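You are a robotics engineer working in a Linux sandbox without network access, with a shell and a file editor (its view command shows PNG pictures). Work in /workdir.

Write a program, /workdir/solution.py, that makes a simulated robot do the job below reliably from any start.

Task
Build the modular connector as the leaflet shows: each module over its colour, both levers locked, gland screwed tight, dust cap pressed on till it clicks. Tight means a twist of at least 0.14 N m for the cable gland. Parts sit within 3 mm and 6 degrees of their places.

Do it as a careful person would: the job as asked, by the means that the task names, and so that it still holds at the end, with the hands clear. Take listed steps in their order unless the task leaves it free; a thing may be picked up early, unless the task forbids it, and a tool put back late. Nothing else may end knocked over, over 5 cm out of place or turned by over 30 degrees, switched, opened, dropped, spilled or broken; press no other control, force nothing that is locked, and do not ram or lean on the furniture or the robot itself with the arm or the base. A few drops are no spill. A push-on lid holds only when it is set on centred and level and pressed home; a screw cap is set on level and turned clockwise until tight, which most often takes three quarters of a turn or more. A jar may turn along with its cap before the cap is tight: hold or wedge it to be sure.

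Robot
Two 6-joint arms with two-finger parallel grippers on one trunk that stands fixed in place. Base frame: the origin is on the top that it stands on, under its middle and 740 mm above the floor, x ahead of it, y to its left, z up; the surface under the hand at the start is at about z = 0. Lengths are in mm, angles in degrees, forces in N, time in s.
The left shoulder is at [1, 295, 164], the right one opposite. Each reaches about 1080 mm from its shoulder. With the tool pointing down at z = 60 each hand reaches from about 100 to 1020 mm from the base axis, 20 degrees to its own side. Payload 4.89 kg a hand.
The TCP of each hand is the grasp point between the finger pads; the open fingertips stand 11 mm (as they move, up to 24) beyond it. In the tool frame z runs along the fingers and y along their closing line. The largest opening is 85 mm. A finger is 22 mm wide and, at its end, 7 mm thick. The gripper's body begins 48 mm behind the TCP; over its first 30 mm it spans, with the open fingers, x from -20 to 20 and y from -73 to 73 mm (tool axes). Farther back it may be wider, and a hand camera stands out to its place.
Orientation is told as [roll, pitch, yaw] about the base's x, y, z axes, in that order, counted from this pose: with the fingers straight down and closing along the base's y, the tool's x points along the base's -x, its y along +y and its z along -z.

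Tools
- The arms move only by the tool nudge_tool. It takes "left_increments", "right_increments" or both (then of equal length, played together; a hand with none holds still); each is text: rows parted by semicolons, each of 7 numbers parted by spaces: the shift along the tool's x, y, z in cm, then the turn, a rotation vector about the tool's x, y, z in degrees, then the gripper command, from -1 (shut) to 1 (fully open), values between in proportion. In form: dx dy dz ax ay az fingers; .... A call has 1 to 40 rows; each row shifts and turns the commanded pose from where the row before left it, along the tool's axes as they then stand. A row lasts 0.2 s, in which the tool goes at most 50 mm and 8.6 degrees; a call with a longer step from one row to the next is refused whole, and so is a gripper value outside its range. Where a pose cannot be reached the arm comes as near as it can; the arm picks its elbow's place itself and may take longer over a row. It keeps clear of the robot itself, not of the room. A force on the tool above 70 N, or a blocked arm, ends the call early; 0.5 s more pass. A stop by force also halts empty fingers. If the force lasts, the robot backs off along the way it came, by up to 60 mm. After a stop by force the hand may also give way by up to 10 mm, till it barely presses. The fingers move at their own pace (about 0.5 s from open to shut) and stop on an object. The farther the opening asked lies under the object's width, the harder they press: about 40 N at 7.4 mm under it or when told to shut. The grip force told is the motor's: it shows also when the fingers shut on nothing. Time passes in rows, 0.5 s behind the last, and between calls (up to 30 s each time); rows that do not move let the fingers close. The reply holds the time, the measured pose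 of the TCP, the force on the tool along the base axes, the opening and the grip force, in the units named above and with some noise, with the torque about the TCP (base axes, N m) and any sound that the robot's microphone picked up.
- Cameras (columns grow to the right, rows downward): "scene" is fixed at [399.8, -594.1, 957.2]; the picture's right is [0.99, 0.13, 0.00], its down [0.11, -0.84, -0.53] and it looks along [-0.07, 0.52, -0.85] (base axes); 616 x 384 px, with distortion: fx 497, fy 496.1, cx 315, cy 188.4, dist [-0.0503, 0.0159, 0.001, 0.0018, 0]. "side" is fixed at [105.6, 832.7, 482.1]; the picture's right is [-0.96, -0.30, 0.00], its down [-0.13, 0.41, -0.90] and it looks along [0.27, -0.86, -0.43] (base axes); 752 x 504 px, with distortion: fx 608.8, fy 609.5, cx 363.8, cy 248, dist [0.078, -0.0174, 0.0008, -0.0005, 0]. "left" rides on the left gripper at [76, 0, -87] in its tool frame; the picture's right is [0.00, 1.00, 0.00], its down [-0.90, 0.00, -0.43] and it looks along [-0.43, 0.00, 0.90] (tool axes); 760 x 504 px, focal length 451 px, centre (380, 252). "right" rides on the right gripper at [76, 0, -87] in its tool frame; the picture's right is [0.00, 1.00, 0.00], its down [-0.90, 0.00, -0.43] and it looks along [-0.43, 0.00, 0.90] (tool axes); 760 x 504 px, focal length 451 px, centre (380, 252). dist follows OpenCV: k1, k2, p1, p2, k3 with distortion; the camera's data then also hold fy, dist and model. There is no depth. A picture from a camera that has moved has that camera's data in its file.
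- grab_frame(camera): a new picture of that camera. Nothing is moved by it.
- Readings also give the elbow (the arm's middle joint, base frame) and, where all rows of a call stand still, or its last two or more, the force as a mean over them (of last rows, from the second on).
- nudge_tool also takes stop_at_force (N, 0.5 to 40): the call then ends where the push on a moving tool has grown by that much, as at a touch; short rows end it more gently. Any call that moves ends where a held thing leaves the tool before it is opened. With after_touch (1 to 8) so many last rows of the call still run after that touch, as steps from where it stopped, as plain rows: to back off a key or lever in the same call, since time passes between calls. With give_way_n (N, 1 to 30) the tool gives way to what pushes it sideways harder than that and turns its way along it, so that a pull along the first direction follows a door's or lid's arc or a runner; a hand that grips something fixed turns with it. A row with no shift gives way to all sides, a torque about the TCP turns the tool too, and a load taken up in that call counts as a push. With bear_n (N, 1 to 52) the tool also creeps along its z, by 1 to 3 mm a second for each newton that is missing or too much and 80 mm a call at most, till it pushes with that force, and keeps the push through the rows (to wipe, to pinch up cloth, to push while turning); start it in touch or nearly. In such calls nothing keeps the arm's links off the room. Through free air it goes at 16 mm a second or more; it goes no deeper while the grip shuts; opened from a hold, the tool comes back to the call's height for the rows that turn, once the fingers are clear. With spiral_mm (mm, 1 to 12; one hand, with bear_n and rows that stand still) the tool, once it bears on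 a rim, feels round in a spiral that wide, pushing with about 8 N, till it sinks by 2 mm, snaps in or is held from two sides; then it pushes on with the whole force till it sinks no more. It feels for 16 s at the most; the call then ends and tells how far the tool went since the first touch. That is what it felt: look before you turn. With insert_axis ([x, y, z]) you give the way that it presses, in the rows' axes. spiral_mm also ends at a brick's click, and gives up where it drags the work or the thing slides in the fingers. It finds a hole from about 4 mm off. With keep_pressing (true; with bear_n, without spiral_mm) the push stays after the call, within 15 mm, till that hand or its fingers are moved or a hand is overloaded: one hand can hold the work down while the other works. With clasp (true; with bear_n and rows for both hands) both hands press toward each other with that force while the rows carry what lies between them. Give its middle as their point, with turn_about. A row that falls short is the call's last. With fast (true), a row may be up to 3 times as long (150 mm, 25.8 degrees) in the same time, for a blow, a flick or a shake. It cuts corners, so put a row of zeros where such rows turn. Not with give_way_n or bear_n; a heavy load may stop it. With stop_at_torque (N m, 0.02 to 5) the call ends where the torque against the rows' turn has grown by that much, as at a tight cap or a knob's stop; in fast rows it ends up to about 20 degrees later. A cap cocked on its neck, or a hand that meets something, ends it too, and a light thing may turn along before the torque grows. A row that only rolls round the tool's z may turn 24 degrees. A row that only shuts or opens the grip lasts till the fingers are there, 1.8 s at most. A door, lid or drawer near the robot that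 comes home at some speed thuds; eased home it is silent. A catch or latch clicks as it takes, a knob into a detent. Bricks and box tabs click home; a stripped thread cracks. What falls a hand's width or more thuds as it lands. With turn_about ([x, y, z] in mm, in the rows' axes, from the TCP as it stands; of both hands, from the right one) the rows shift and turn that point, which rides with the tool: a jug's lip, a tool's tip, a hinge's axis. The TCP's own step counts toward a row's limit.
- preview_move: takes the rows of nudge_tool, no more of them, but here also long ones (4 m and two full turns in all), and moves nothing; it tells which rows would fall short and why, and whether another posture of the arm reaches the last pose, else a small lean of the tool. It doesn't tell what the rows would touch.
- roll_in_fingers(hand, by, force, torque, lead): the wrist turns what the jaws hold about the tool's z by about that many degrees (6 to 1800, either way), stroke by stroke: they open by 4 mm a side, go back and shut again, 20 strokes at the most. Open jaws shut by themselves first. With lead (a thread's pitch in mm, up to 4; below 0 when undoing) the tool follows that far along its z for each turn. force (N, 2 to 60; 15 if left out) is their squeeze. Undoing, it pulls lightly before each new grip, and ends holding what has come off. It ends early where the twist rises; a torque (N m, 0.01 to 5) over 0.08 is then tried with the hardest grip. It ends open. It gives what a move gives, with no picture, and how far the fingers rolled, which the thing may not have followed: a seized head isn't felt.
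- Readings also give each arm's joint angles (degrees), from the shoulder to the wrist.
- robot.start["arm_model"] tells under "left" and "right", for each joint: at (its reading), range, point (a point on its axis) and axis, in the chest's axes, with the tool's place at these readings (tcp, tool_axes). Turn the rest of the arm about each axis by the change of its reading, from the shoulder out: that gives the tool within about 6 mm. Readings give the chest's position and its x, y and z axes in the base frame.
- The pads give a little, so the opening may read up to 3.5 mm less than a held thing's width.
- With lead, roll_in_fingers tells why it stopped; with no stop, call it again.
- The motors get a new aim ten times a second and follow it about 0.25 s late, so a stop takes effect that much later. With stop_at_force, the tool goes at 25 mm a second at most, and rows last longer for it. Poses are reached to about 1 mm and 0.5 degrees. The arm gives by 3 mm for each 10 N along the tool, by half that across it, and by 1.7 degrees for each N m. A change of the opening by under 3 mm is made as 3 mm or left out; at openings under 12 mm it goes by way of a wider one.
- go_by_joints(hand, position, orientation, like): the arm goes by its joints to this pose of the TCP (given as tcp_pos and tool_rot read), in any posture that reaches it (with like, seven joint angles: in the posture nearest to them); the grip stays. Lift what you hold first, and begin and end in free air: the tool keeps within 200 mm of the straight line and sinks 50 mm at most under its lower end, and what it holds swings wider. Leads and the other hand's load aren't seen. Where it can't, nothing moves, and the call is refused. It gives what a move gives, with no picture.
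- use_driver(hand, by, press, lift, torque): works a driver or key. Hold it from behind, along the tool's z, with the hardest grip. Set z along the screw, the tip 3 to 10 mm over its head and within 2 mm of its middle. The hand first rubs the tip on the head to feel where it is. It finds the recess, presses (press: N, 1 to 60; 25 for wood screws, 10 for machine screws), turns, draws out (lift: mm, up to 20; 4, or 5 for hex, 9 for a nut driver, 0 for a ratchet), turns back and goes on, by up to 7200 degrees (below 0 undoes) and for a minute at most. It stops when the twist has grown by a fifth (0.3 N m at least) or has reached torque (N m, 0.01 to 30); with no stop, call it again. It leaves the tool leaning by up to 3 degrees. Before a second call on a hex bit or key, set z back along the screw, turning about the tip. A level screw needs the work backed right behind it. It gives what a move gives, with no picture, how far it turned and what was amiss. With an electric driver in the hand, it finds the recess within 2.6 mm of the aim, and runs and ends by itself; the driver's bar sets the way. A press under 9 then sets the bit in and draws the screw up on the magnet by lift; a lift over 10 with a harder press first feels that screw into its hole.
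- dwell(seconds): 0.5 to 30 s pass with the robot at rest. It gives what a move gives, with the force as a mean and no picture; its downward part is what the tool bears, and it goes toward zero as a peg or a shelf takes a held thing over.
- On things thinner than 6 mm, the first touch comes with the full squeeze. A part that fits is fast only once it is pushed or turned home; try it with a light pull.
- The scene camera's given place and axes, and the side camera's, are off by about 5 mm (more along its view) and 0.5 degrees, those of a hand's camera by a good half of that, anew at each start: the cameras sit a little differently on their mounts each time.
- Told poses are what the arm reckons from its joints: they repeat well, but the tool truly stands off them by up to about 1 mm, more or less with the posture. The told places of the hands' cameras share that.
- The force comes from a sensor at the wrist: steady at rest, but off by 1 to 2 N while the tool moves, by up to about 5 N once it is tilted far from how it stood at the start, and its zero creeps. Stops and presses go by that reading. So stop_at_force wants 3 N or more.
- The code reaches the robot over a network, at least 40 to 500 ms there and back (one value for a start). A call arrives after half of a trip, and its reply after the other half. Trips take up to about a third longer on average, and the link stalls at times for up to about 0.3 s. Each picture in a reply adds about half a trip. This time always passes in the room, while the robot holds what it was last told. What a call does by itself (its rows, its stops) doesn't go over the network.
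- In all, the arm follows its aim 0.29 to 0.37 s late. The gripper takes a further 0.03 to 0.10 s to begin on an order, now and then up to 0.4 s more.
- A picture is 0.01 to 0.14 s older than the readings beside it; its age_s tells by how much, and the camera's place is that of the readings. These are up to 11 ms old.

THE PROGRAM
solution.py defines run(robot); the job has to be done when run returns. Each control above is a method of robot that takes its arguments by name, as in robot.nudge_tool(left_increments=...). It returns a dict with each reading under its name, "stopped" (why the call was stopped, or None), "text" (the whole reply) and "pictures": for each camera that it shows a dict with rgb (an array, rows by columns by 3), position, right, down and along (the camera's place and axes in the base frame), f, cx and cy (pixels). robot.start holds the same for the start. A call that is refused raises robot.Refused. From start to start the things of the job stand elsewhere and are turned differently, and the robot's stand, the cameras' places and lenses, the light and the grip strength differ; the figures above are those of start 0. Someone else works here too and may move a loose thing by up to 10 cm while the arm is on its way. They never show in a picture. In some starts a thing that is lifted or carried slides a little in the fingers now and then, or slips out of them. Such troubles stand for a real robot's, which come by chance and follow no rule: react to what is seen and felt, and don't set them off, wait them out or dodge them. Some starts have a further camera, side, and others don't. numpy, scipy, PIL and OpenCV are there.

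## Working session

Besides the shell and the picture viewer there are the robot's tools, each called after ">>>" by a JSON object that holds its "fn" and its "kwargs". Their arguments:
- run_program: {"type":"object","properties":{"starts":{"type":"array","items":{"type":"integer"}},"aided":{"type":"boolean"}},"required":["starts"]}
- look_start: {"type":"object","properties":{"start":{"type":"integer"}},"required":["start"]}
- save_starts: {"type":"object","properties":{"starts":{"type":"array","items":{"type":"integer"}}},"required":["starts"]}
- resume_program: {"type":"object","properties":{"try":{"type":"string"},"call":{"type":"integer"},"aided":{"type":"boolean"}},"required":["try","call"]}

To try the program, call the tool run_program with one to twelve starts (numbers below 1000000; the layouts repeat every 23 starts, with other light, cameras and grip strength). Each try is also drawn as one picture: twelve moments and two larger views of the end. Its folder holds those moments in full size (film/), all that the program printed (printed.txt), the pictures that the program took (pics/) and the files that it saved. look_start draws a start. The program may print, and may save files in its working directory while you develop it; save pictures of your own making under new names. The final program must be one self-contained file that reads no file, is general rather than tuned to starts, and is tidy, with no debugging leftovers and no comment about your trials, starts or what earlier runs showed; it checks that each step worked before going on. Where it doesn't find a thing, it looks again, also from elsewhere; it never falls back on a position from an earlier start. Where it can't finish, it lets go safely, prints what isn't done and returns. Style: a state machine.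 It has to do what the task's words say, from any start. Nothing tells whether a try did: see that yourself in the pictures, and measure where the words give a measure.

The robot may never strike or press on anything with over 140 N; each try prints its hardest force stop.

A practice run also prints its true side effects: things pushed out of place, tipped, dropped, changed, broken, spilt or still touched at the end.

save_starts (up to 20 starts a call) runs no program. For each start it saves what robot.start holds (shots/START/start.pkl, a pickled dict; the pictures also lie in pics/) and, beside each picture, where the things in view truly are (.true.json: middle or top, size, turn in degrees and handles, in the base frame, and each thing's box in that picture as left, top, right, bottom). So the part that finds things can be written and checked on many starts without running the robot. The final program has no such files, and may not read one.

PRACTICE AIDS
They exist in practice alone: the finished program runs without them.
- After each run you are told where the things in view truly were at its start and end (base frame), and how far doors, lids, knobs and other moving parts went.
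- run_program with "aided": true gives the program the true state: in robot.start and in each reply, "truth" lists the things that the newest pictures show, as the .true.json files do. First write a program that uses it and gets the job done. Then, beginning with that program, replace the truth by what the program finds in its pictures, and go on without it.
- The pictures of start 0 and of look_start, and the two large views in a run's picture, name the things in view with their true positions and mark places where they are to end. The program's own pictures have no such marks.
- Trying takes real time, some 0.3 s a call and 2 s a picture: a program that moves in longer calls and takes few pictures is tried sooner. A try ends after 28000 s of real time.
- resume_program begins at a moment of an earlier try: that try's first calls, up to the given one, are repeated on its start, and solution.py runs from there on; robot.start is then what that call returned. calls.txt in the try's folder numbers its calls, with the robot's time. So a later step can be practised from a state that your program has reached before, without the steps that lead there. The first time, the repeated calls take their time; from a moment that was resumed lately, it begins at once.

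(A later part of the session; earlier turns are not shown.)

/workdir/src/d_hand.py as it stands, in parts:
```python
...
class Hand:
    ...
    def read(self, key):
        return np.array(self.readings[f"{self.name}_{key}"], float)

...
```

View /workdir/tmp/m.png

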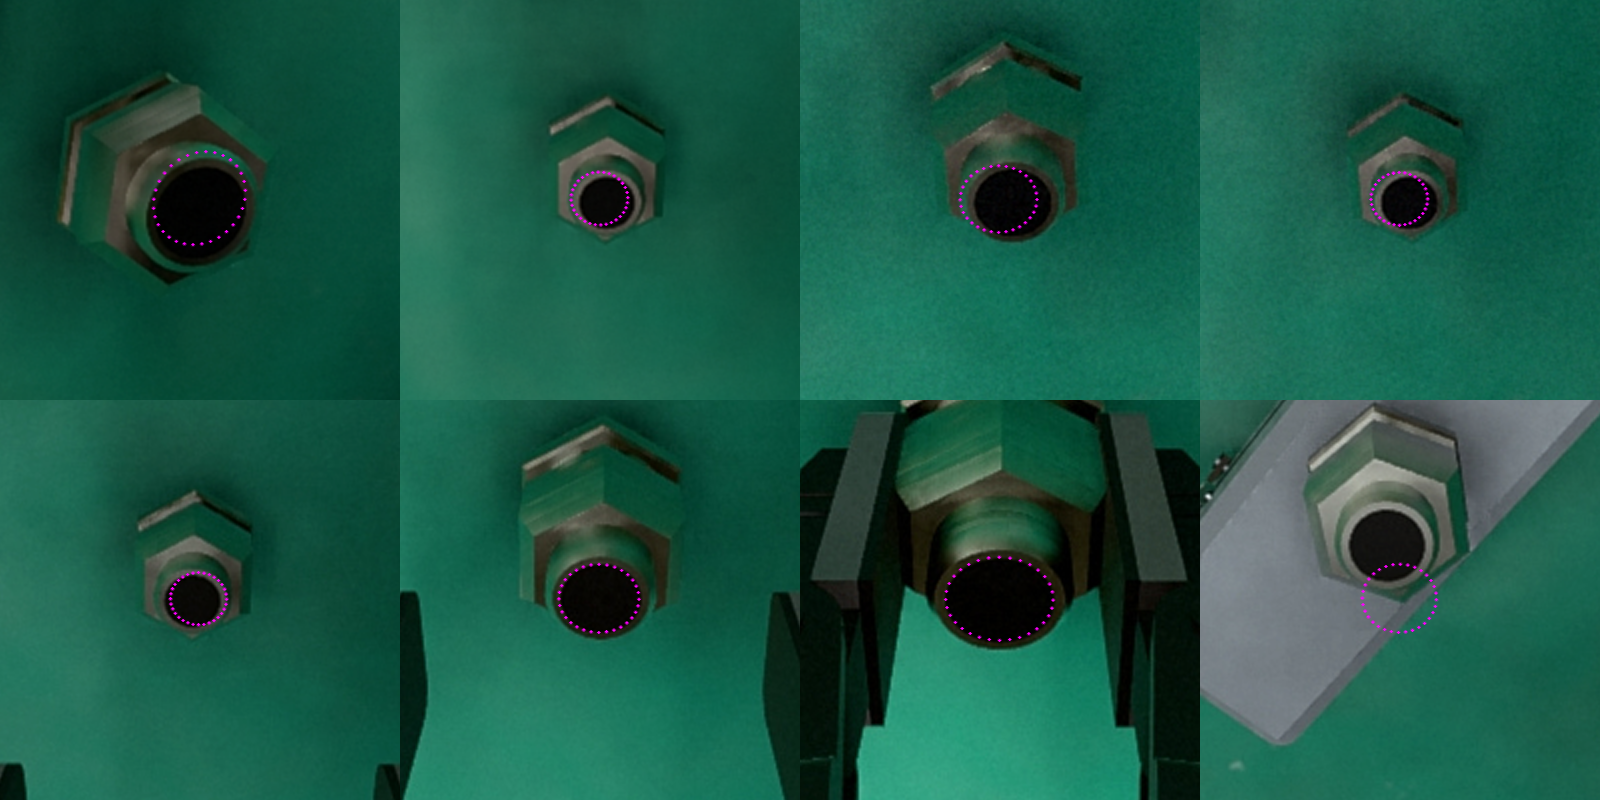

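```bash
cd /workdir && python3 - <<'EOF'
import glob,re,numpy as np,collections
np.set_printoptions(precision=2,suppress=True,linewidth=200)
S=collections.defaultdict(list); B=collections.defaultdict(list); N=collections.defaultdict(list)
def arr(s): return [np.array(x.split(),float) for x in re.findall(r'\[([^\]]*)\]',s)]
for d in sorted(glob.glob('runs/030*')):
    L=open(d+'/log.txt').read().splitlines(); n=0
    for i,l in enumerate(L):
        if l.startswith('STATE'): st=l.split(' call')[0][6:]; n=0
        if l.startswith('     .'): n+=1
        if l.startswith('    verify'): a=arr(l); S[st].append(np.r_[a[0][:3],a[2][:2]])
        if '<genexpr>' in l and '<genexpr>' in L[i-1]: B[st].append(max(arr(l)[2][1],arr(L[i-1])[2][1]))
        if st.startswith('insert') and 'stop_at_force' in l:
            N[st[7:12]].append(n-2)
            if 'gasket' in st: print(d[-2:],l[7:95],'STOP' in l)
for k,v in S.items(): v=np.array(v); print(k[7:].ljust(14),v.min(0),v.max(0),'base found',min(B[k]),min(B['aim'+k[6:]]))
print({k:round(np.mean(v),1) for k,v in N.items()})
EOF
```

```text
47 331 429.0 r [255.1,-71.9,66.1] [-0.1,0.1,104.0] [-0.8,-0.5,0.2] T 0.0 w 50.0 43.6 {'stop True
48 372 463.4 r [241.6,-99.9,56.0] [0.0,-0.2,112.2] [-0.1,0.9,-0.3] T 0.03 w 49.5 20.6 {'sto False
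49 339 387.1 r [232.4,-65.4,55.6] [-0.3,0.5,98.5] [-0.5,0.3,0.2] T 0.02 w 49.7 28.2 {'stop_ False
51 344 458.4 r [253.6,-82.8,57.0] [-0.2,0.1,114.3] [0.3,-0.6,0.3] T -0.01 w 49.6 24.0 {'sto False
52 357 459.9 r [235.9,-99.7,55.6] [-0.3,0.1,99.7] [-0.3,0.2,0.4] T 0.02 w 50.0 24.8 {'stop_ False
53 340 508.3 r [256.8,-59.9,56.5] [0.0,0.3,85.0] [0.2,-0.1,0.5] T 0.01 w 49.6 19.7 {'stop_a False
54 353 412.7 r [232.2,-84.1,56.4] [0.1,-0.3,109.8] [-0.3,0.0,-0.1] T 0.02 w 49.6 41.0 {'sto False
module frame   [-0.05 -0.07 -0.08  1.    0.95] [0.29 0.08 0.94 1.   1.  ] base found 0.97 0.79
guide pin      [-0.16 -0.25 -5.71  0.79  0.42] [0.27 0.22 2.9  0.83 1.  ] base found 0.85 0.81
guide bush     [-0.04 -0.08 -0.37  1.    0.94] [0.03 0.08 1.15 1.   1.  ] base found 0.82 0.83
black module   [-0.02 -0.05 -0.79  1.    0.64] [ 0.14  0.11 -0.41  1.    0.89] base found 0.79 0.6
orange module  [ 0.25 -0.13 -2.28  1.    0.88] [ 0.36  0.14 -1.17  1.    1.  ] base found 0.85 0.73
blue module    [ 0.14 -0.14 -2.37  1.    0.78] [ 0.49  0.12 -1.38  1.    1.  ] base found 0.84 0.7
white module   [ 0.26 -0.17 -3.11  1.    0.77] [ 0.51 -0.02 -2.1   1.    0.98] base found 0.69 0.66
yellow module  [ 0.04 -0.18 -1.8   1.    0.61] [ 0.33  0.16 -0.57  1.    0.95] base found 0.6 0.67
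green module   [-0.06 -0.07 -1.47  1.    0.61] [0.15 0.07 0.45 1.   1.  ] base found 0.61 0.61
gasket         [-0.97 -0.6  -1.96  0.53  0.46] [0.34 0.67 0.28 0.57 1.  ] base found 0.69 0.58
hood           [-0.44 -0.09 -0.75  0.89  0.84] [0.14 0.1  0.09 1.   0.95] base found 0.7 0.65
cable gland    [-0.13 -0.19  1.72  1.    0.11] [0.17 0.02 5.5  1.   1.  ] base found 0.12 0.86
dust cap       [-0.26 -0.11  2.78  1.    0.79] [-0.05  0.03  4.25  1.    0.92] base found 0.88 0.14
{'modul': np.float64(5.4), 'guide': np.float64(3.6), 'black': np.float64(4.1), 'orang': np.float64(3.0), 'blue ': np.float64(4.2), 'white': np.float64(2.8), 'yello': np.float64(4.3), 'green': np.float64(3.6), 'gaske': np.float64(5.4), 'hood': np.float64(6.6), 'cable': np.float64(3.9), 'dust ': np.float64(1.5)}
```

```bash
cd /workdir && cat mk.sh && wc -l src/*.py dev/*.py && cat src/a_geometry.py src/b_vision.py
```

```text
cat src/[a-e]_*.py > solution.py; [ "$1" = final ] || cat dev/hook.py >> solution.py; python3 -m pyflakes solution.py 2>/dev/null; python3 -c "import solution" && wc -l solution.py
   68 src/a_geometry.py
  301 src/b_vision.py
  115 src/c_parts.py
  139 src/d_hand.py
  511 src/e_job.py
   23 dev/e1.py
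   17 dev/e10.py
   14 dev/e11.py
   19 dev/e12.py
   17 dev/e13.py
   28 dev/e14.py
   10 dev/e15.py
   24 dev/e2.py
   36 dev/e3.py
   34 dev/e4.py
   20 dev/e5.py
   19 dev/e6.py
   47 dev/e7.py
   12 dev/e8.py
   21 dev/e9.py
   38 dev/gather1.py
   53 dev/hook.py
   50 dev/lib0.py
   81 dev/lib1.py
   59 dev/vis0.py
   79 dev/vis1.py
   57 dev/vis2.py
   11 dev/x1.py
 1903 total
"""Builds the modular connector with two arms, guided by the hand cameras.

Lengths are in mm, angles in degrees, forces in N. A pose is a 4 x 4 matrix in the base frame.
A part's own frame lies in the middle of its foot, with z up.
"""
from copy import copy
from dataclasses import dataclass
from enum import Enum, auto
from itertools import product

import cv2
import numpy as np
from scipy.ndimage import gaussian_filter1d
from scipy.optimize import linear_sum_assignment
from scipy.spatial.transform import Rotation

# ---------------------------------------------------------------- geometry

inv = np.linalg.inv
norm = np.linalg.norm
DOWN = np.diag([-1.0, 1.0, -1.0, 1.0])


def pose(x=0.0, y=0.0, z=0.0, rx=0.0, ry=0.0, rz=0.0):
    """A shift, and turns about the fixed x, y and z axes in that order."""
    matrix = np.eye(4)
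    matrix[:3, :3] = Rotation.from_euler("xyz", [rx, ry, rz], degrees=True).as_matrix()
    matrix[:3, 3] = x, y, z
    return matrix


def carry(matrix, points):
    return np.asarray(points) @ matrix[:3, :3].T + matrix[:3, 3]


def wrap(angle, period=360.0):
    return (angle + period / 2) % period - period / 2


def yaw_of(matrix):
    return np.degrees(np.arctan2(-matrix[0, 1], matrix[1, 1]))


def rotvec(matrix):
    return Rotation.from_matrix(matrix[:3, :3]).as_rotvec(degrees=True)


def at_height(matrix, z):
    return pose(z=z - matrix[2, 3]) @ matrix


def tool(x, y, z, yaw=0.0, lean=0.0):
    """Fingers down; a positive lean takes the wrist to the camera's side."""
    return pose(x, y, z, rz=yaw) @ DOWN @ pose(ry=-lean)


def fingertip(opening):
    """How far the fingertips stand beyond the TCP."""
    return float(np.interp(opening, [11, 17, 30, 43, 64, 85], [23.8, 24, 23.2, 21.7, 17.6, 10.4]))


def with_yaw(matrix, yaw):
    return pose(*matrix[:3, 3], rz=yaw)


def around(matrix, radius):
    x, y = matrix[:2, 3]
    return x - radius, x + radius, y - radius, y + radius


def box(length, width, bottom, top, x=0.0, y=0.0):
    """A box, as the matrix that maps the cube from -1 to 1 onto it."""
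    return pose(x, y, (bottom + top) / 2) @ np.diag([length / 2, width / 2, (top - bottom) / 2, 1])


def gripper_boxes(opening):
    """Pads, links and body in the tool's frame."""
    tip, pad = fingertip(opening), opening / 2
    boxes = [box(44, 150, -90, -46)]
    for side in (-1, 1):
        boxes += [box(23, 8, tip - 39, tip + 0.5, y=side * (pad + 4)),
                  box(23, 15, tip - 39, tip - 19, y=side * (pad + 7.5)),
                  box(39, 32, -50, tip - 35, y=side * (pad + 18))]
    return np.array(boxes)


def hidden(points, boxes):
    """Which points lie behind one of the boxes, as seen from the origin."""
    into = inv(boxes)
    eye = into[:, None, :3, 3]
    ray = points @ into[:, :3, :3].transpose(0, 2, 1) + 1e-9
    near, far = (-1 - eye) / ray, (1 - eye) / ray
    enter, leave = np.minimum(near, far).max(2), np.maximum(near, far).min(2)
    return ((enter < leave) & (leave > 0) & (enter < 1 - 2 / norm(points, axis=1))).any(0)


# ---------------------------------------------------------------- seeing

CAMERA = pose(76, 0, -87, -25.52, 0, 90)
CUBE = np.array(list(product((-1, 1), repeat=3)), float)
NOTHING = np.zeros((0, 4, 4))
LEVEL = (10, 10, 0, 0, 0, 10)
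GRID = 1.5

# How the colour changes outward across an edge.
ANY = np.zeros(3)
REDDER = np.array([1.0, 0, 0])
GREENER = np.array([0, 1.0, 0])
BRIGHTER = np.ones(3) / 3 ** 0.5

# An edge is a row: point, outward direction, colour change, the side it is seen from (0: any) and its group.
POINT, OUTWARD, CHANGE, SIDE, GROUP = slice(0, 3), slice(3, 6), slice(6, 9), 9, 10


def outline(length, width, z, change, x=0.0, corner=3.0, spacing=4.0, side=0):
    rows = []
    for sign in (-1, 1):
        for along in np.linspace(corner - length / 2, length / 2 - corner, round(length / spacing)):
            rows.append([x + along, sign * width / 2, z, 0, sign, 0, *change, side, 0])
        for across in np.linspace(corner - width / 2, width / 2 - corner, round(width / spacing)):
            rows.append([x + sign * length / 2, across, z, sign, 0, 0, *change, side, 0])
    return np.array(rows)


def circle(diameter, z, change, x=0.0, y=0.0, count=16, side=0):
    angles = np.arange(count) * 2 * np.pi / count
    return np.array([[x + diameter / 2 * c, y + diameter / 2 * s, z, c, s, 0, *change, side, 0]
                     for c, s in zip(np.cos(angles), np.sin(angles))])


def moved(edges, matrix):
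    edges = edges.copy()
    edges[:, POINT], edges[:, OUTWARD] = carry(matrix, edges[:, POINT]), edges[:, OUTWARD] @ matrix[:3, :3].T
    return edges


def grouped(*groups):
    """The edges of one group may all lie a little farther in or out, as blur and glare make them."""
    return np.vstack([np.c_[np.vstack(group)[:, :GROUP], np.full(len(np.vstack(group)), number)]
                      for number, group in enumerate(groups)])


def joined(*edge_sets):
    return grouped(*([edges[edges[:, GROUP] == group]] for edges in edge_sets for group in np.unique(edges[:, GROUP])))


@dataclass(eq=False)
class Shape:
    """What a thing looks like from above."""
    edges: np.ndarray
    solids: np.ndarray
    face: np.ndarray = None
    colour: tuple = None
    period: float = 180


@dataclass
class Sighting:
    """A fitted pose, the share of edges in view, the share of those that were found, and the doubt in mm."""
    pose: np.ndarray
    seen: float
    found: float
    doubt: float


class View:
    """A picture from a hand's camera."""

    def __init__(self, picture, hand):
        image = picture["rgb"].astype(np.float32)
        red, green, blue = image[::4, ::4].reshape(-1, 3).T
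        mat = green[(green > red + 20) & (green > blue)]
        self.image = image * np.float32(110 / np.median(mat) if len(mat) > 1000 else 1)
        self.focal, self.centre = picture["f"], np.array([picture["cx"], picture["cy"]]) - 0.5
        self.hand, self.tool = hand, hand.pose
        self.blockers = inv(hand.mount) @ gripper_boxes(hand.width)[1:]

    @property
    def camera(self):
        return self.tool @ self.hand.mount

    def without(self, boxes):
        """The same view, in which these boxes (base frame) hide what lies behind them."""
        view = copy(self)
        view.blockers = np.concatenate([self.blockers, inv(self.camera) @ boxes])
        return view

    def pixels(self, points):
        return points[..., :2] / np.maximum(points[..., 2:], 1) * self.focal + self.centre

    def within(self, pixels, margin=3):
        return ((pixels > margin) & (pixels < np.array(self.image.shape[1::-1]) - 1 - margin)).all(-1)

    def sample(self, pixels, image=None):
        return cv2.remap(self.image if image is None else image, pixels.astype(np.float32), None,
                         cv2.INTER_CUBIC, borderMode=cv2.BORDER_REPLICATE)

    def shows(self, points, solids=NOTHING):
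        return self.within(self.pixels(points)) & ~hidden(points, np.concatenate([self.blockers, solids]))

    def colours(self, points):
        """The colours at those of the points that are in view."""
        points = carry(inv(self.camera), points)
        return self.sample(self.pixels(points)[None])[0][self.shows(points)]

    def top_view(self, grid):
        """The picture as it falls on a grid of points, and where the fingers leave it clear."""
        clear = np.ones(self.image.shape[:2], np.float32)
        for blocker in self.blockers:
            cv2.fillConvexPoly(clear, cv2.convexHull(self.pixels(carry(blocker, CUBE)).astype(np.int32)), 0)
        pixels = self.pixels(carry(inv(self.camera), grid))
        clear = self.within(pixels) & (self.sample(pixels, cv2.erode(clear, np.ones((7, 7)))) > 0.5)
        return self.sample(pixels, cv2.GaussianBlur(self.image, None, 0.8)).clip(0), clear

    def match(self, shape, placing, reach):
        """Looks across each edge in view for the nearest clear change of colour."""
        edges = moved(shape.edges, placing)
        facing = -(edges[:, POINT] * edges[:, OUTWARD]).sum(1)
        expected = facing * edges[:, SIDE] >= 0
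        shown = expected & self.shows(edges[:, POINT], placing @ shape.solids)
        if not shown.any():
            return None
        points, outward, change = (edges[shown][:, columns] for columns in (POINT, OUTWARD, CHANGE))
        pixels = self.pixels(points)
        along = self.pixels(points + np.cross(outward, placing[:3, 2])) - pixels
        along /= norm(along, axis=1)[:, None]
        across = along[:, ::-1] * [1, -1]
        scale = ((self.pixels(points + outward) - pixels) * across).sum(1)
        across *= np.sign(scale)[:, None]

        steps = np.arange(-reach - 2, reach + 2.1, 0.5)
        lines = pixels[:, None] + steps[:, None] * across[:, None]
        profile = np.mean([self.sample(lines + aside * along[:, None]) for aside in (-1, 0, 1)], axis=0)
        slope = 2 * gaussian_filter1d(profile, 1.2, axis=1, order=1)
        slope = np.where(change.any(1)[:, None], (slope * change[:, None]).sum(2), norm(slope, axis=2))
        before, middle, after = slope[:, :-2], slope[:, 1:-1], slope[:, 2:]
        peaks = (middle >= before) & (middle > after) & (middle > 2.5) & (abs(steps[1:-1]) <= reach)
        merit = np.sqrt(middle * peaks + 0.0) * np.exp(-0.8 * (steps[1:-1] / reach) ** 2)
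        best = np.arange(len(merit)), merit.argmax(1)
        bend = np.minimum(before[best] - 2 * middle[best] + after[best], -1e-6)
        offset = steps[1:-1][best[1]] + 0.25 * (before[best] - after[best]) / bend
        found = peaks[best]
        return dict(edges=shape.edges[shown][found], pixels=(pixels + offset[:, None] * across)[found],
                    across=across[found], scale=abs(scale)[found], shown=shape.edges[shown], expected=expected.sum())


def by_direction(edges):
    """How many edges face each of the four sides."""
    return np.bincount(np.round(np.arctan2(edges[:, 4], edges[:, 3]) / (np.pi / 2)).astype(int) % 4, minlength=4)


def fit(views, shape, placing, slack, reaches=(6, 4, 2.5, 2)):
    """The numbers for which the shape, put before each camera by placing(numbers, view), meets the edges seen.

    Slack is how far each number may plausibly lie from zero. Also returns how good the fit is.
    """
    count, groups = len(slack), int(shape.edges[:, GROUP].max()) + 1
    prior = np.diag((np.r_[slack, np.full(groups, 0.3)] + 1e-4) ** -2)
    numbers = np.zeros(count)
    for reach in reaches:
        matches = [(view, view.match(shape, placing(numbers, view), reach)) for view in views]
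        matches = [(view, match) for view, match in matches if match and len(match["edges"])]
        if not matches:
            return numbers, 0.0, 0.0, np.inf

        def misses(trial):
            return np.concatenate([((view.pixels(carry(placing(trial, view), match["edges"][:, POINT]))
                                     - match["pixels"]) * match["across"]).sum(1) for view, match in matches])

        miss = misses(numbers)
        swell = np.vstack([np.eye(groups)[match["edges"][:, GROUP].astype(int)] * match["scale"][:, None]
                           for _, match in matches])
        slopes = np.c_[np.transpose([misses(numbers + 0.01 * unit) - miss for unit in np.eye(count)]) * 100, swell]
        step, start = np.zeros(count + groups), np.r_[numbers, np.zeros(groups)]
        for tolerance in np.linspace(reach, reach / 4, 8):
            weights = 1 / (1 + ((miss + slopes @ step) / tolerance) ** 2)
            normal = slopes.T * weights @ slopes + prior
            step = -np.linalg.solve(normal, slopes.T * weights @ miss + prior @ start)
        numbers = numbers + step[:count]
    shown, edges = (np.vstack([match[key] for _, match in matches]) for key in ("shown", "edges"))
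    found, looked_for = by_direction(edges[abs(miss + slopes @ step) < 1]), by_direction(shown)
    share = (found.sum() / len(shown) + ((found + 0.5) / (looked_for + 0.5)).min()) / 2
    seen = len(shown) / sum(match["expected"] for _, match in matches)
    return numbers, seen, share, float(np.sqrt(np.diag(inv(normal))[:2].max()))


def sight(views, shape, guess, slack=LEVEL, reaches=(6, 4, 2.5, 2)):
    """Fits a thing near the guess; slack is its freedom along and about its own axes."""
    numbers, *quality = fit(views, shape, lambda numbers, view: inv(view.camera) @ guess @ pose(*numbers), slack, reaches)
    return Sighting(guess @ pose(*numbers), *quality)


def calibrate(hand, views, shape, guess):
    """Corrects the camera's place on the hand from several views of one thing."""
    mount = hand.mount

    def placing(numbers, view):
        return inv(view.tool @ mount @ pose(*numbers[3:])) @ guess @ pose(*numbers[:2], rz=numbers[2])

    numbers, *quality = fit(views, shape, placing, [10, 10, 10, 3, 3, 5, 0.3, 0.3, 0.3], (14, 10, 6, 4, 2.5, 2))
    hand.mount, hand.calibrated = mount @ pose(*numbers[3:]), True
    return Sighting(guess @ pose(*numbers[:2], rz=numbers[2]), *quality)


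def likeness(colours, colour):
    """From 0 to 1; glare may wash a colour out and shade may darken it."""
    colours, colour = np.asarray(colours) + 20.0, np.asarray(colour) + 20.0
    tint, own = colours / colours.sum(-1, keepdims=True) - 1 / 3, colour / colour.sum() - 1 / 3
    strength = np.clip(tint @ own / (own @ own + 1e-6), 0.55, 1.35)
    off_tint = norm(tint - strength[..., None] * own, axis=-1) / 0.055
    off_light = np.log(colours.sum(-1) / colour.sum()) / 0.5
    return np.exp(-(off_tint ** 2 + off_light ** 2) / 2)


def candidates(views, shape, area, foot):
    """Poses in the area (x from, x to, y from, y to) where edge directions and colour are most like the shape's."""
    height = shape.face[0, 2]
    xs, ys = np.arange(*area[:2], GRID), np.arange(*area[2:], GRID)
    grid = np.stack(np.meshgrid(xs, ys, [foot + height], indexing="ij"), -1)[:, :, 0]
    maps, cover = 0, 0
    for view in views:
        image, clear = view.top_view(grid)
        by_x, by_y = np.gradient(np.log(image + 20), axis=(0, 1))
        energy = (by_x ** 2 + by_y ** 2).sum(2) + 0.01
        layers = (by_x ** 2 - by_y ** 2).sum(2) / energy, 2 * (by_x * by_y).sum(2) / energy, likeness(image, shape.colour)
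        maps, cover = maps + np.array(layers) * clear, cover + clear
    maps = [cv2.GaussianBlur(layer, None, 0.7) for layer in np.float32(maps / np.maximum(cover, 1))]

    edges = shape.edges[abs(shape.edges[:, 2] - height) < 5]
    radius = int(norm(edges[:, :2], axis=1).max() / GRID) + 2

    def correlate(layer, points, weights):
        kernel = np.zeros((2 * radius + 1,) * 2, np.float32)
        np.add.at(kernel, tuple(np.round(points[:, :2] / GRID).astype(int).T + radius), weights / len(points))
        return cv2.filter2D(layer, -1, kernel, borderType=cv2.BORDER_CONSTANT)

    best, best_yaw = np.zeros(grid.shape[:2]), np.zeros(grid.shape[:2])
    for yaw in np.arange(0, max(shape.period, 1), 150 / radius):
        turned = moved(edges, pose(rz=yaw))
        nx, ny = turned[:, OUTWARD][:, :2].T
        lines = correlate(maps[0], turned, nx ** 2 - ny ** 2) + correlate(maps[1], turned, 2 * nx * ny)
        score = lines * (correlate(maps[2], carry(pose(rz=yaw), shape.face), 1) + 0.05)
        best_yaw[score > best] = yaw
        best = np.maximum(best, score)
    poses = []
    for _ in range(5):
        row, column = np.unravel_index(best.argmax(), best.shape)
        poses.append(pose(xs[row], ys[column], foot, rz=best_yaw[row, column]))
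        best[max(row - 4, 0):row + 5, max(column - 4, 0):column + 5] = -1
    return poses


def recognise(views, shape, guess):
    """Fits the shape near the guess; the merit, from 0 to 1, is how well edges and colour agree."""
    merits, poses = [], []
    for view in views:
        if view.shows(carry(inv(view.camera) @ guess, shape.face)).mean() > 0.5:
            sighting = sight([view], shape, guess, LEVEL if view.hand.calibrated else (10, 10, 5, 0, 0, 10))
            colours = view.colours(carry(sighting.pose, shape.face))
            if len(colours) and sighting.seen > 0.6:
                merits.append(sighting.found * np.median(likeness(colours, shape.colour)) ** 0.5 * min(1, sighting.seen + 0.2))
                poses.append(at_height(sighting.pose, guess[2, 3]))
    return ((max(merits) + np.mean(merits)) / 2, poses[np.argmax(merits)]) if merits else (0.0, guess)


def find(views, shape, area, foot=0.0):
    """The places in the area that may show the shape, best first, each with its merit."""
    finds = [recognise(views, shape, guess) for guess in candidates(views, shape, area, foot)]
    return sorted(finds, key=lambda item: -item[0])
```

```bash
cd /workdir && cat src/c_parts.py src/d_hand.py
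```

```text
# ---------------------------------------------------------------- the parts

PITCH = 17.4
SLOTS = [(number - 2.5) * PITCH for number in range(6)]
GUIDE = 59.3


def spots(xs, ys, z):
    return np.array(list(product(xs, ys, [z])), float)


def module_shape(columns, rows, bore, colour):
    """A module with its grid of contacts."""
    xs = (np.arange(columns) - (columns - 1) / 2) * 14.4 / columns
    ys = (np.arange(rows) - (rows - 1) / 2) * 35.2 / rows
    contacts = [circle(bore, 35.3, BRIGHTER, x, y, max(4, 24 // (columns * rows) // 2 * 2)) for x, y in product(xs, ys)]
    face = [spot for spot in spots(np.linspace(-6.5, 6.5, 5), np.linspace(-17, 17, 13), 35)
            if min(np.hypot(spot[0] - x, spot[1] - y) for x, y in product(xs, ys)) > bore * 0.8 + 1]
    return Shape(grouped([outline(16.3, 38.1, 34.7, ANY, corner=2, spacing=2.5)], contacts),
                 np.array([box(16, 38, 0, 34.5)]), np.array(face), colour)


MODULES = {
    "black": module_shape(1, 2, 5.9, (35, 35, 33)),
    "orange": module_shape(1, 3, 4.5, (220, 116, 24)),
    "blue": module_shape(1, 2, 4.7, (27, 97, 179)),
    "white": module_shape(3, 6, 2.0, (205, 205, 197)),
    "yellow": module_shape(2, 4, 3.3, (219, 177, 19)),
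    "green": module_shape(1, 1, 7.1, (32, 158, 60)),
}

RIM = Shape(outline(141, 50, 33.85, -REDDER, corner=6, spacing=3), np.array([box(140, 49, 0, 33.5)]))
BASE = Shape(grouped([RIM.edges], [outline(133, 42, 33, REDDER, corner=4)]),
             RIM.solids, spots(np.linspace(-60, 60, 13), (-23, 23), 34), (137, 140, 140))

FRAME = Shape(grouped([outline(130, 38.95, 26, -REDDER)],
                      [outline(15.9, 35.45, 26, REDDER, x, corner=2.5, spacing=5) for x in SLOTS],
                      [circle(8.05, 26, REDDER, x) for x in (-GUIDE, GUIDE)]),
              np.array([box(129, 38, 0, 25.5)]), spots((-62, -56, 56, 62), (-15, -9, 9, 15), 26), (135, 136, 138))

HOLDER = Shape(grouped([outline(70.1, 26.1, 22.6, ANY, corner=4)], [outline(103.9, 31.8, 4.7, -REDDER, corner=4)]),
               np.array([box(69, 25, 0, 22)]), spots((-31, -8, 0, 8, 31), (-9, 0, 9), 22.3), (219, 211, 191))

BUSH = Shape(grouped([circle(5.4, 37.25, REDDER, count=20)], [circle(10.1, 37.25, ANY, count=20)]),
             np.array([box(10, 10, 0, 36.5)]), circle(8, 37, ANY)[:, POINT], (183, 145, 58), period=0)

GASKET = Shape(grouped([outline(140.9, 49.9, 5.6, GREENER, corner=5, side=-1), outline(140.9, 49.9, 0.9, GREENER, corner=5, side=1)],
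                       [outline(133.5, 42.4, 5.6, -GREENER, side=1), outline(133.5, 42.4, 0.9, -GREENER, side=-1)]),
               NOTHING, spots(np.linspace(-60, 60, 13), (-23, 23), 4), (19, 18, 18))

HOOD = Shape(grouped([outline(141.3, 50.2, 54, -REDDER, corner=6)], [outline(132.3, 41.1, 58, ANY, corner=4, spacing=8)],
                     [circle(25.55, 57.6, REDDER, count=24)]),
             np.array([box(140, 49, 0, 53)]), spots((-60, -45, -30, 30, 45, 60), (-14, 0, 14), 57.7), (111, 114, 113))

GLAND = Shape(circle(12.8, 47, BRIGHTER, count=32),
              np.array([box(24, 24, 0, 34.5), box(15, 15, 34, 46)]), spots((-3, 0, 3), (-3, 0, 3), 47), (16, 15, 14), period=0)

CAP = Shape(grouped([circle(24.4, 13.6, -REDDER, count=40, side=-1), circle(24.4, 0.3, -REDDER, count=40, side=1)]),
            np.array([box(16, 16, 0, 14)]), spots((-6, 0, 6), (-6, 0, 6), 14.5), (208, 32, 38), period=0)

PIN = Shape(circle(10.9, 26, ANY, count=24), np.array([box(10, 10, 0, 25.5), box(5, 5, 25, 45)]),
            circle(8.5, 26, ANY)[:, POINT], (190, 190, 190), period=0)

ROLLER = 57.0
LEVER_OPEN, LEVER_LOCKED = -6.0, 46.0


def roller(end, angle):
    """The middle of a lever's roller on the base."""
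    return end * (45 + 50 * np.cos(np.radians(angle))), 0, 18 + 50 * np.sin(np.radians(angle))


@dataclass(eq=False)
class Part:
    """A thing to be fitted: where it goes on the base, and how it is gripped."""
    name: str
    shape: Shape
    seat: np.ndarray
    width: float             # between the jaws
    opening: float           # of the jaws as they come down
    tips: float              # height of the fingertips over its foot
    hover: float             # height over its seat from which it goes straight down
    entry: float             # height over its seat at which it would stick if it were off
    arm: str = "right"
    turns: tuple = (180, 0)  # of the tool against the part
    aside: float = 0.0       # of the grip along the part
    squeeze: float = 0.0     # the opening asked to hold it
    foot: float = 0.0        # height of what it waits on
    pose: np.ndarray = None  # where it was last seen

    @property
    def long(self):
        return self.shape in (FRAME, GASKET, HOOD)

    def grasp(self, turn, lean=0.0, width=None):
        tips = self.tips + 11 * abs(np.sin(np.radians(lean)))
        return tool(self.aside, 0, tips, turn, lean) @ pose(z=-fingertip(width or self.width))


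def parts_in_order(colours):
    """The leaflet's parts, with the modules in the order of the colours on the base."""
    any_turn = (90, 135, 45, 180, 0)
    return [
        Part("module frame", FRAME, pose(z=24), 40.6, 56, 13, 24, 10),
        Part("guide pin", PIN, pose(-GUIDE, 0, 33), 10.9, 28, 17.5, 32, 17, foot=6),
        Part("guide bush", BUSH, pose(GUIDE, 0, 33), 10.9, 28, 17.5, 32, 17, foot=6),
        *(Part(f"{colour} module", MODULES[colour], pose(x, 0, 30), 38.1, 52, 21.5, 48, 19, "left", (0, 180), aside=4)
          for colour, x in zip(colours, SLOTS)),
        Part("gasket", GASKET, pose(z=34), 50, 62, -5, 54, 36, squeeze=37, foot=8),
        Part("hood", HOOD, pose(z=40), 50, 68, 30, 50, 10),
        Part("cable gland", GLAND, pose(z=94), 28.2, 50, 18, 18, 4, turns=any_turn),
        Part("dust cap", CAP, pose(z=128), 24, 45, 2.5, 20, 8, turns=any_turn),
    ]
# ---------------------------------------------------------------- the arms

class Setback(Exception):
    """A step did not work out and has to be taken up anew."""


class Hand:
    """One arm with its gripper and camera. Moves are planned from the measured pose."""

    def __init__(self, robot, readings, name):
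        self.robot, self.readings, self.name = robot, readings, name
        self.side = 1 if name == "left" else -1
        self.opening = 85.0
        self.mount = CAMERA
        self.calibrated = self.parked = False
        self.random = np.random.default_rng(0)

    def read(self, key):
        return np.array(self.readings[f"{self.name}_{key}"], float)

    @property
    def pose(self):
        return pose(*self.read("tcp_pos"), *self.read("tool_rot")) @ DOWN

    @property
    def width(self):
        return float(self.read("gripper_width"))

    def look(self):
        return View(self.robot.grab_frame(camera=self.name)["pictures"][self.name], self)

    def wrist_yaw(self, target):
        """The tool's yaw, unwrapped to the turn that the last joint allows there, and that joint's angle."""
        x, y, _ = carry(target, [0, 0, -242])
        ahead, across = x - 60, 420 - self.side * y
        swing = np.degrees(np.arctan2(across, ahead) - np.arcsin(min(1, 133 / np.hypot(ahead, across))))
        joint = wrap(yaw_of(target) + self.side * swing)
        return joint - self.side * swing, joint

    def rows(self, way, step, turn, start=None):
        here = self.pose if start is None else start
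        fingers = np.clip((self.opening - 42.7) / 42.5, -1, 1)
        rows = []
        for goal in way:
            spin = self.wrist_yaw(goal)[0] - self.wrist_yaw(here)[0]
            rest = rotvec(inv(pose(rz=spin) @ here) @ goal)
            shift = goal[:3, 3] - here[:3, 3]
            count = int(np.ceil(max(norm(shift) / step, (abs(spin) + norm(rest)) / turn, 1)))
            first = here
            for share in np.arange(1, count + 1) / count:
                there = pose(rz=share * spin) @ first
                there[:3, :3] = there[:3, :3] @ Rotation.from_rotvec(share * rest, degrees=True).as_matrix()
                there[:3, 3] = first[:3, 3] + share * shift
                change = inv(here) @ there
                rows.append([*change[:3, 3] / 10, *rotvec(change), fingers])
                here = there
        return rows

    def as_text(self, rows):
        return {f"{self.name}_increments": ";".join(" ".join(f"{v:.4f}" for v in row) for row in rows)}

    def send(self, rows, **options):
        """Plays rows and returns the last reply; 'short' in it says that the arm could not follow."""
        for first in range(0, len(rows), 40):
            reply = self.robot.nudge_tool(**self.as_text(rows[first:first + 40]), **options)
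            self.readings.update(reply)
            reply["short"] = any("out of reach" in key for key in reply)
            if reply["stopped"] or reply["short"]:
                break
        return reply

    def go(self, *way, step=45, turn=8.4, start=None, **options):
        return self.send(self.rows(way, step, turn, start), **options)

    def reaches(self, *way):
        rows = self.rows(way, 120, 40)
        return len(rows) <= 40 and "every row is in reach" in self.robot.preview_move(**self.as_text(rows))["text"]

    def grip(self, opening):
        self.opening = opening
        return self.go(self.pose, self.pose)

    def route(self, goal, height, *then):
        """A way up, across at that height and down to the goal, from which the arm also reaches the further poses."""
        here = self.pose
        up, over = (at_height(end, max(height, end[2, 3])) for end in (here, goal))
        halfway = (self.wrist_yaw(here)[0] + self.wrist_yaw(goal)[0]) / 2
        hub = tool(350, (here[1, 3] + goal[1, 3]) / 3, height + 30, halfway)
        for way in ([up, over, goal], [up, hub, over, goal]):
            if self.reaches(*way, *then):
                return way
        return None

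    def travel(self, goal, height):
        way = self.route(goal, height)
        if way is None:
            raise Setback(f"the {self.name} arm finds no way")
        reply = self.go(*way)
        if reply["stopped"] or norm(self.pose[:3, 3] - goal[:3, 3]) > 15:
            raise Setback(f"the {self.name} arm was stopped on its way")

    def settle(self, goal, points, within=0.25):
        """Comes at the goal from changing sides till the given points of the tool stand right over their places."""
        command, misses = self.pose, []
        aim = goal
        for attempt in range(12):
            x, y = self.random.uniform(2, 3.5, 2) * self.random.choice([-1, 1], 2)
            rx, ry = self.random.normal(0, 0.5, 2)
            rz = self.random.uniform(1, 2) * self.random.choice([-1, 1])
            reply = self.go(aim @ pose(x, y, -3, rx, ry, rz), aim, start=command)
            if reply["stopped"] or reply["short"]:
                raise Setback(f"the {self.name} arm cannot settle")
            if norm((carry(self.pose, points) - carry(goal, points))[:, :2], axis=1).max() < within + 0.025 * attempt:
                break
            command = aim
            miss = inv(aim) @ self.pose
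            misses.append([*miss[:3, 3], *rotvec(miss)])
            aim = goal @ inv(pose(*np.sum(misses, axis=0) / (len(misses) + 0.5)))

    def lower(self, depth, force=5, step=3):
        """Straight down till that depth or a touch."""
        return self.go(pose(z=-depth) @ self.pose, step=step, stop_at_force=force)

    def lift(self, height, step=25):
        return self.go(pose(z=height) @ self.pose, step=step)

    def stand_by(self, height):
        """To the arm's own side of the bench."""
        waiting = tool(350, self.side * 230, 260, -self.side * 20)
        if self.parked:
            self.go(tool(400, self.side * 200, 520, -self.side * 10), waiting)
        else:
            self.travel(waiting, height)
        self.parked = False

    def park(self):
        """High and drawn in, which frees the whole bench for the other arm."""
        self.go(tool(400, self.side * 200, 520, -self.side * 10), tool(227, self.side * 106, 620, -self.side * 40))
        self.parked = True
```

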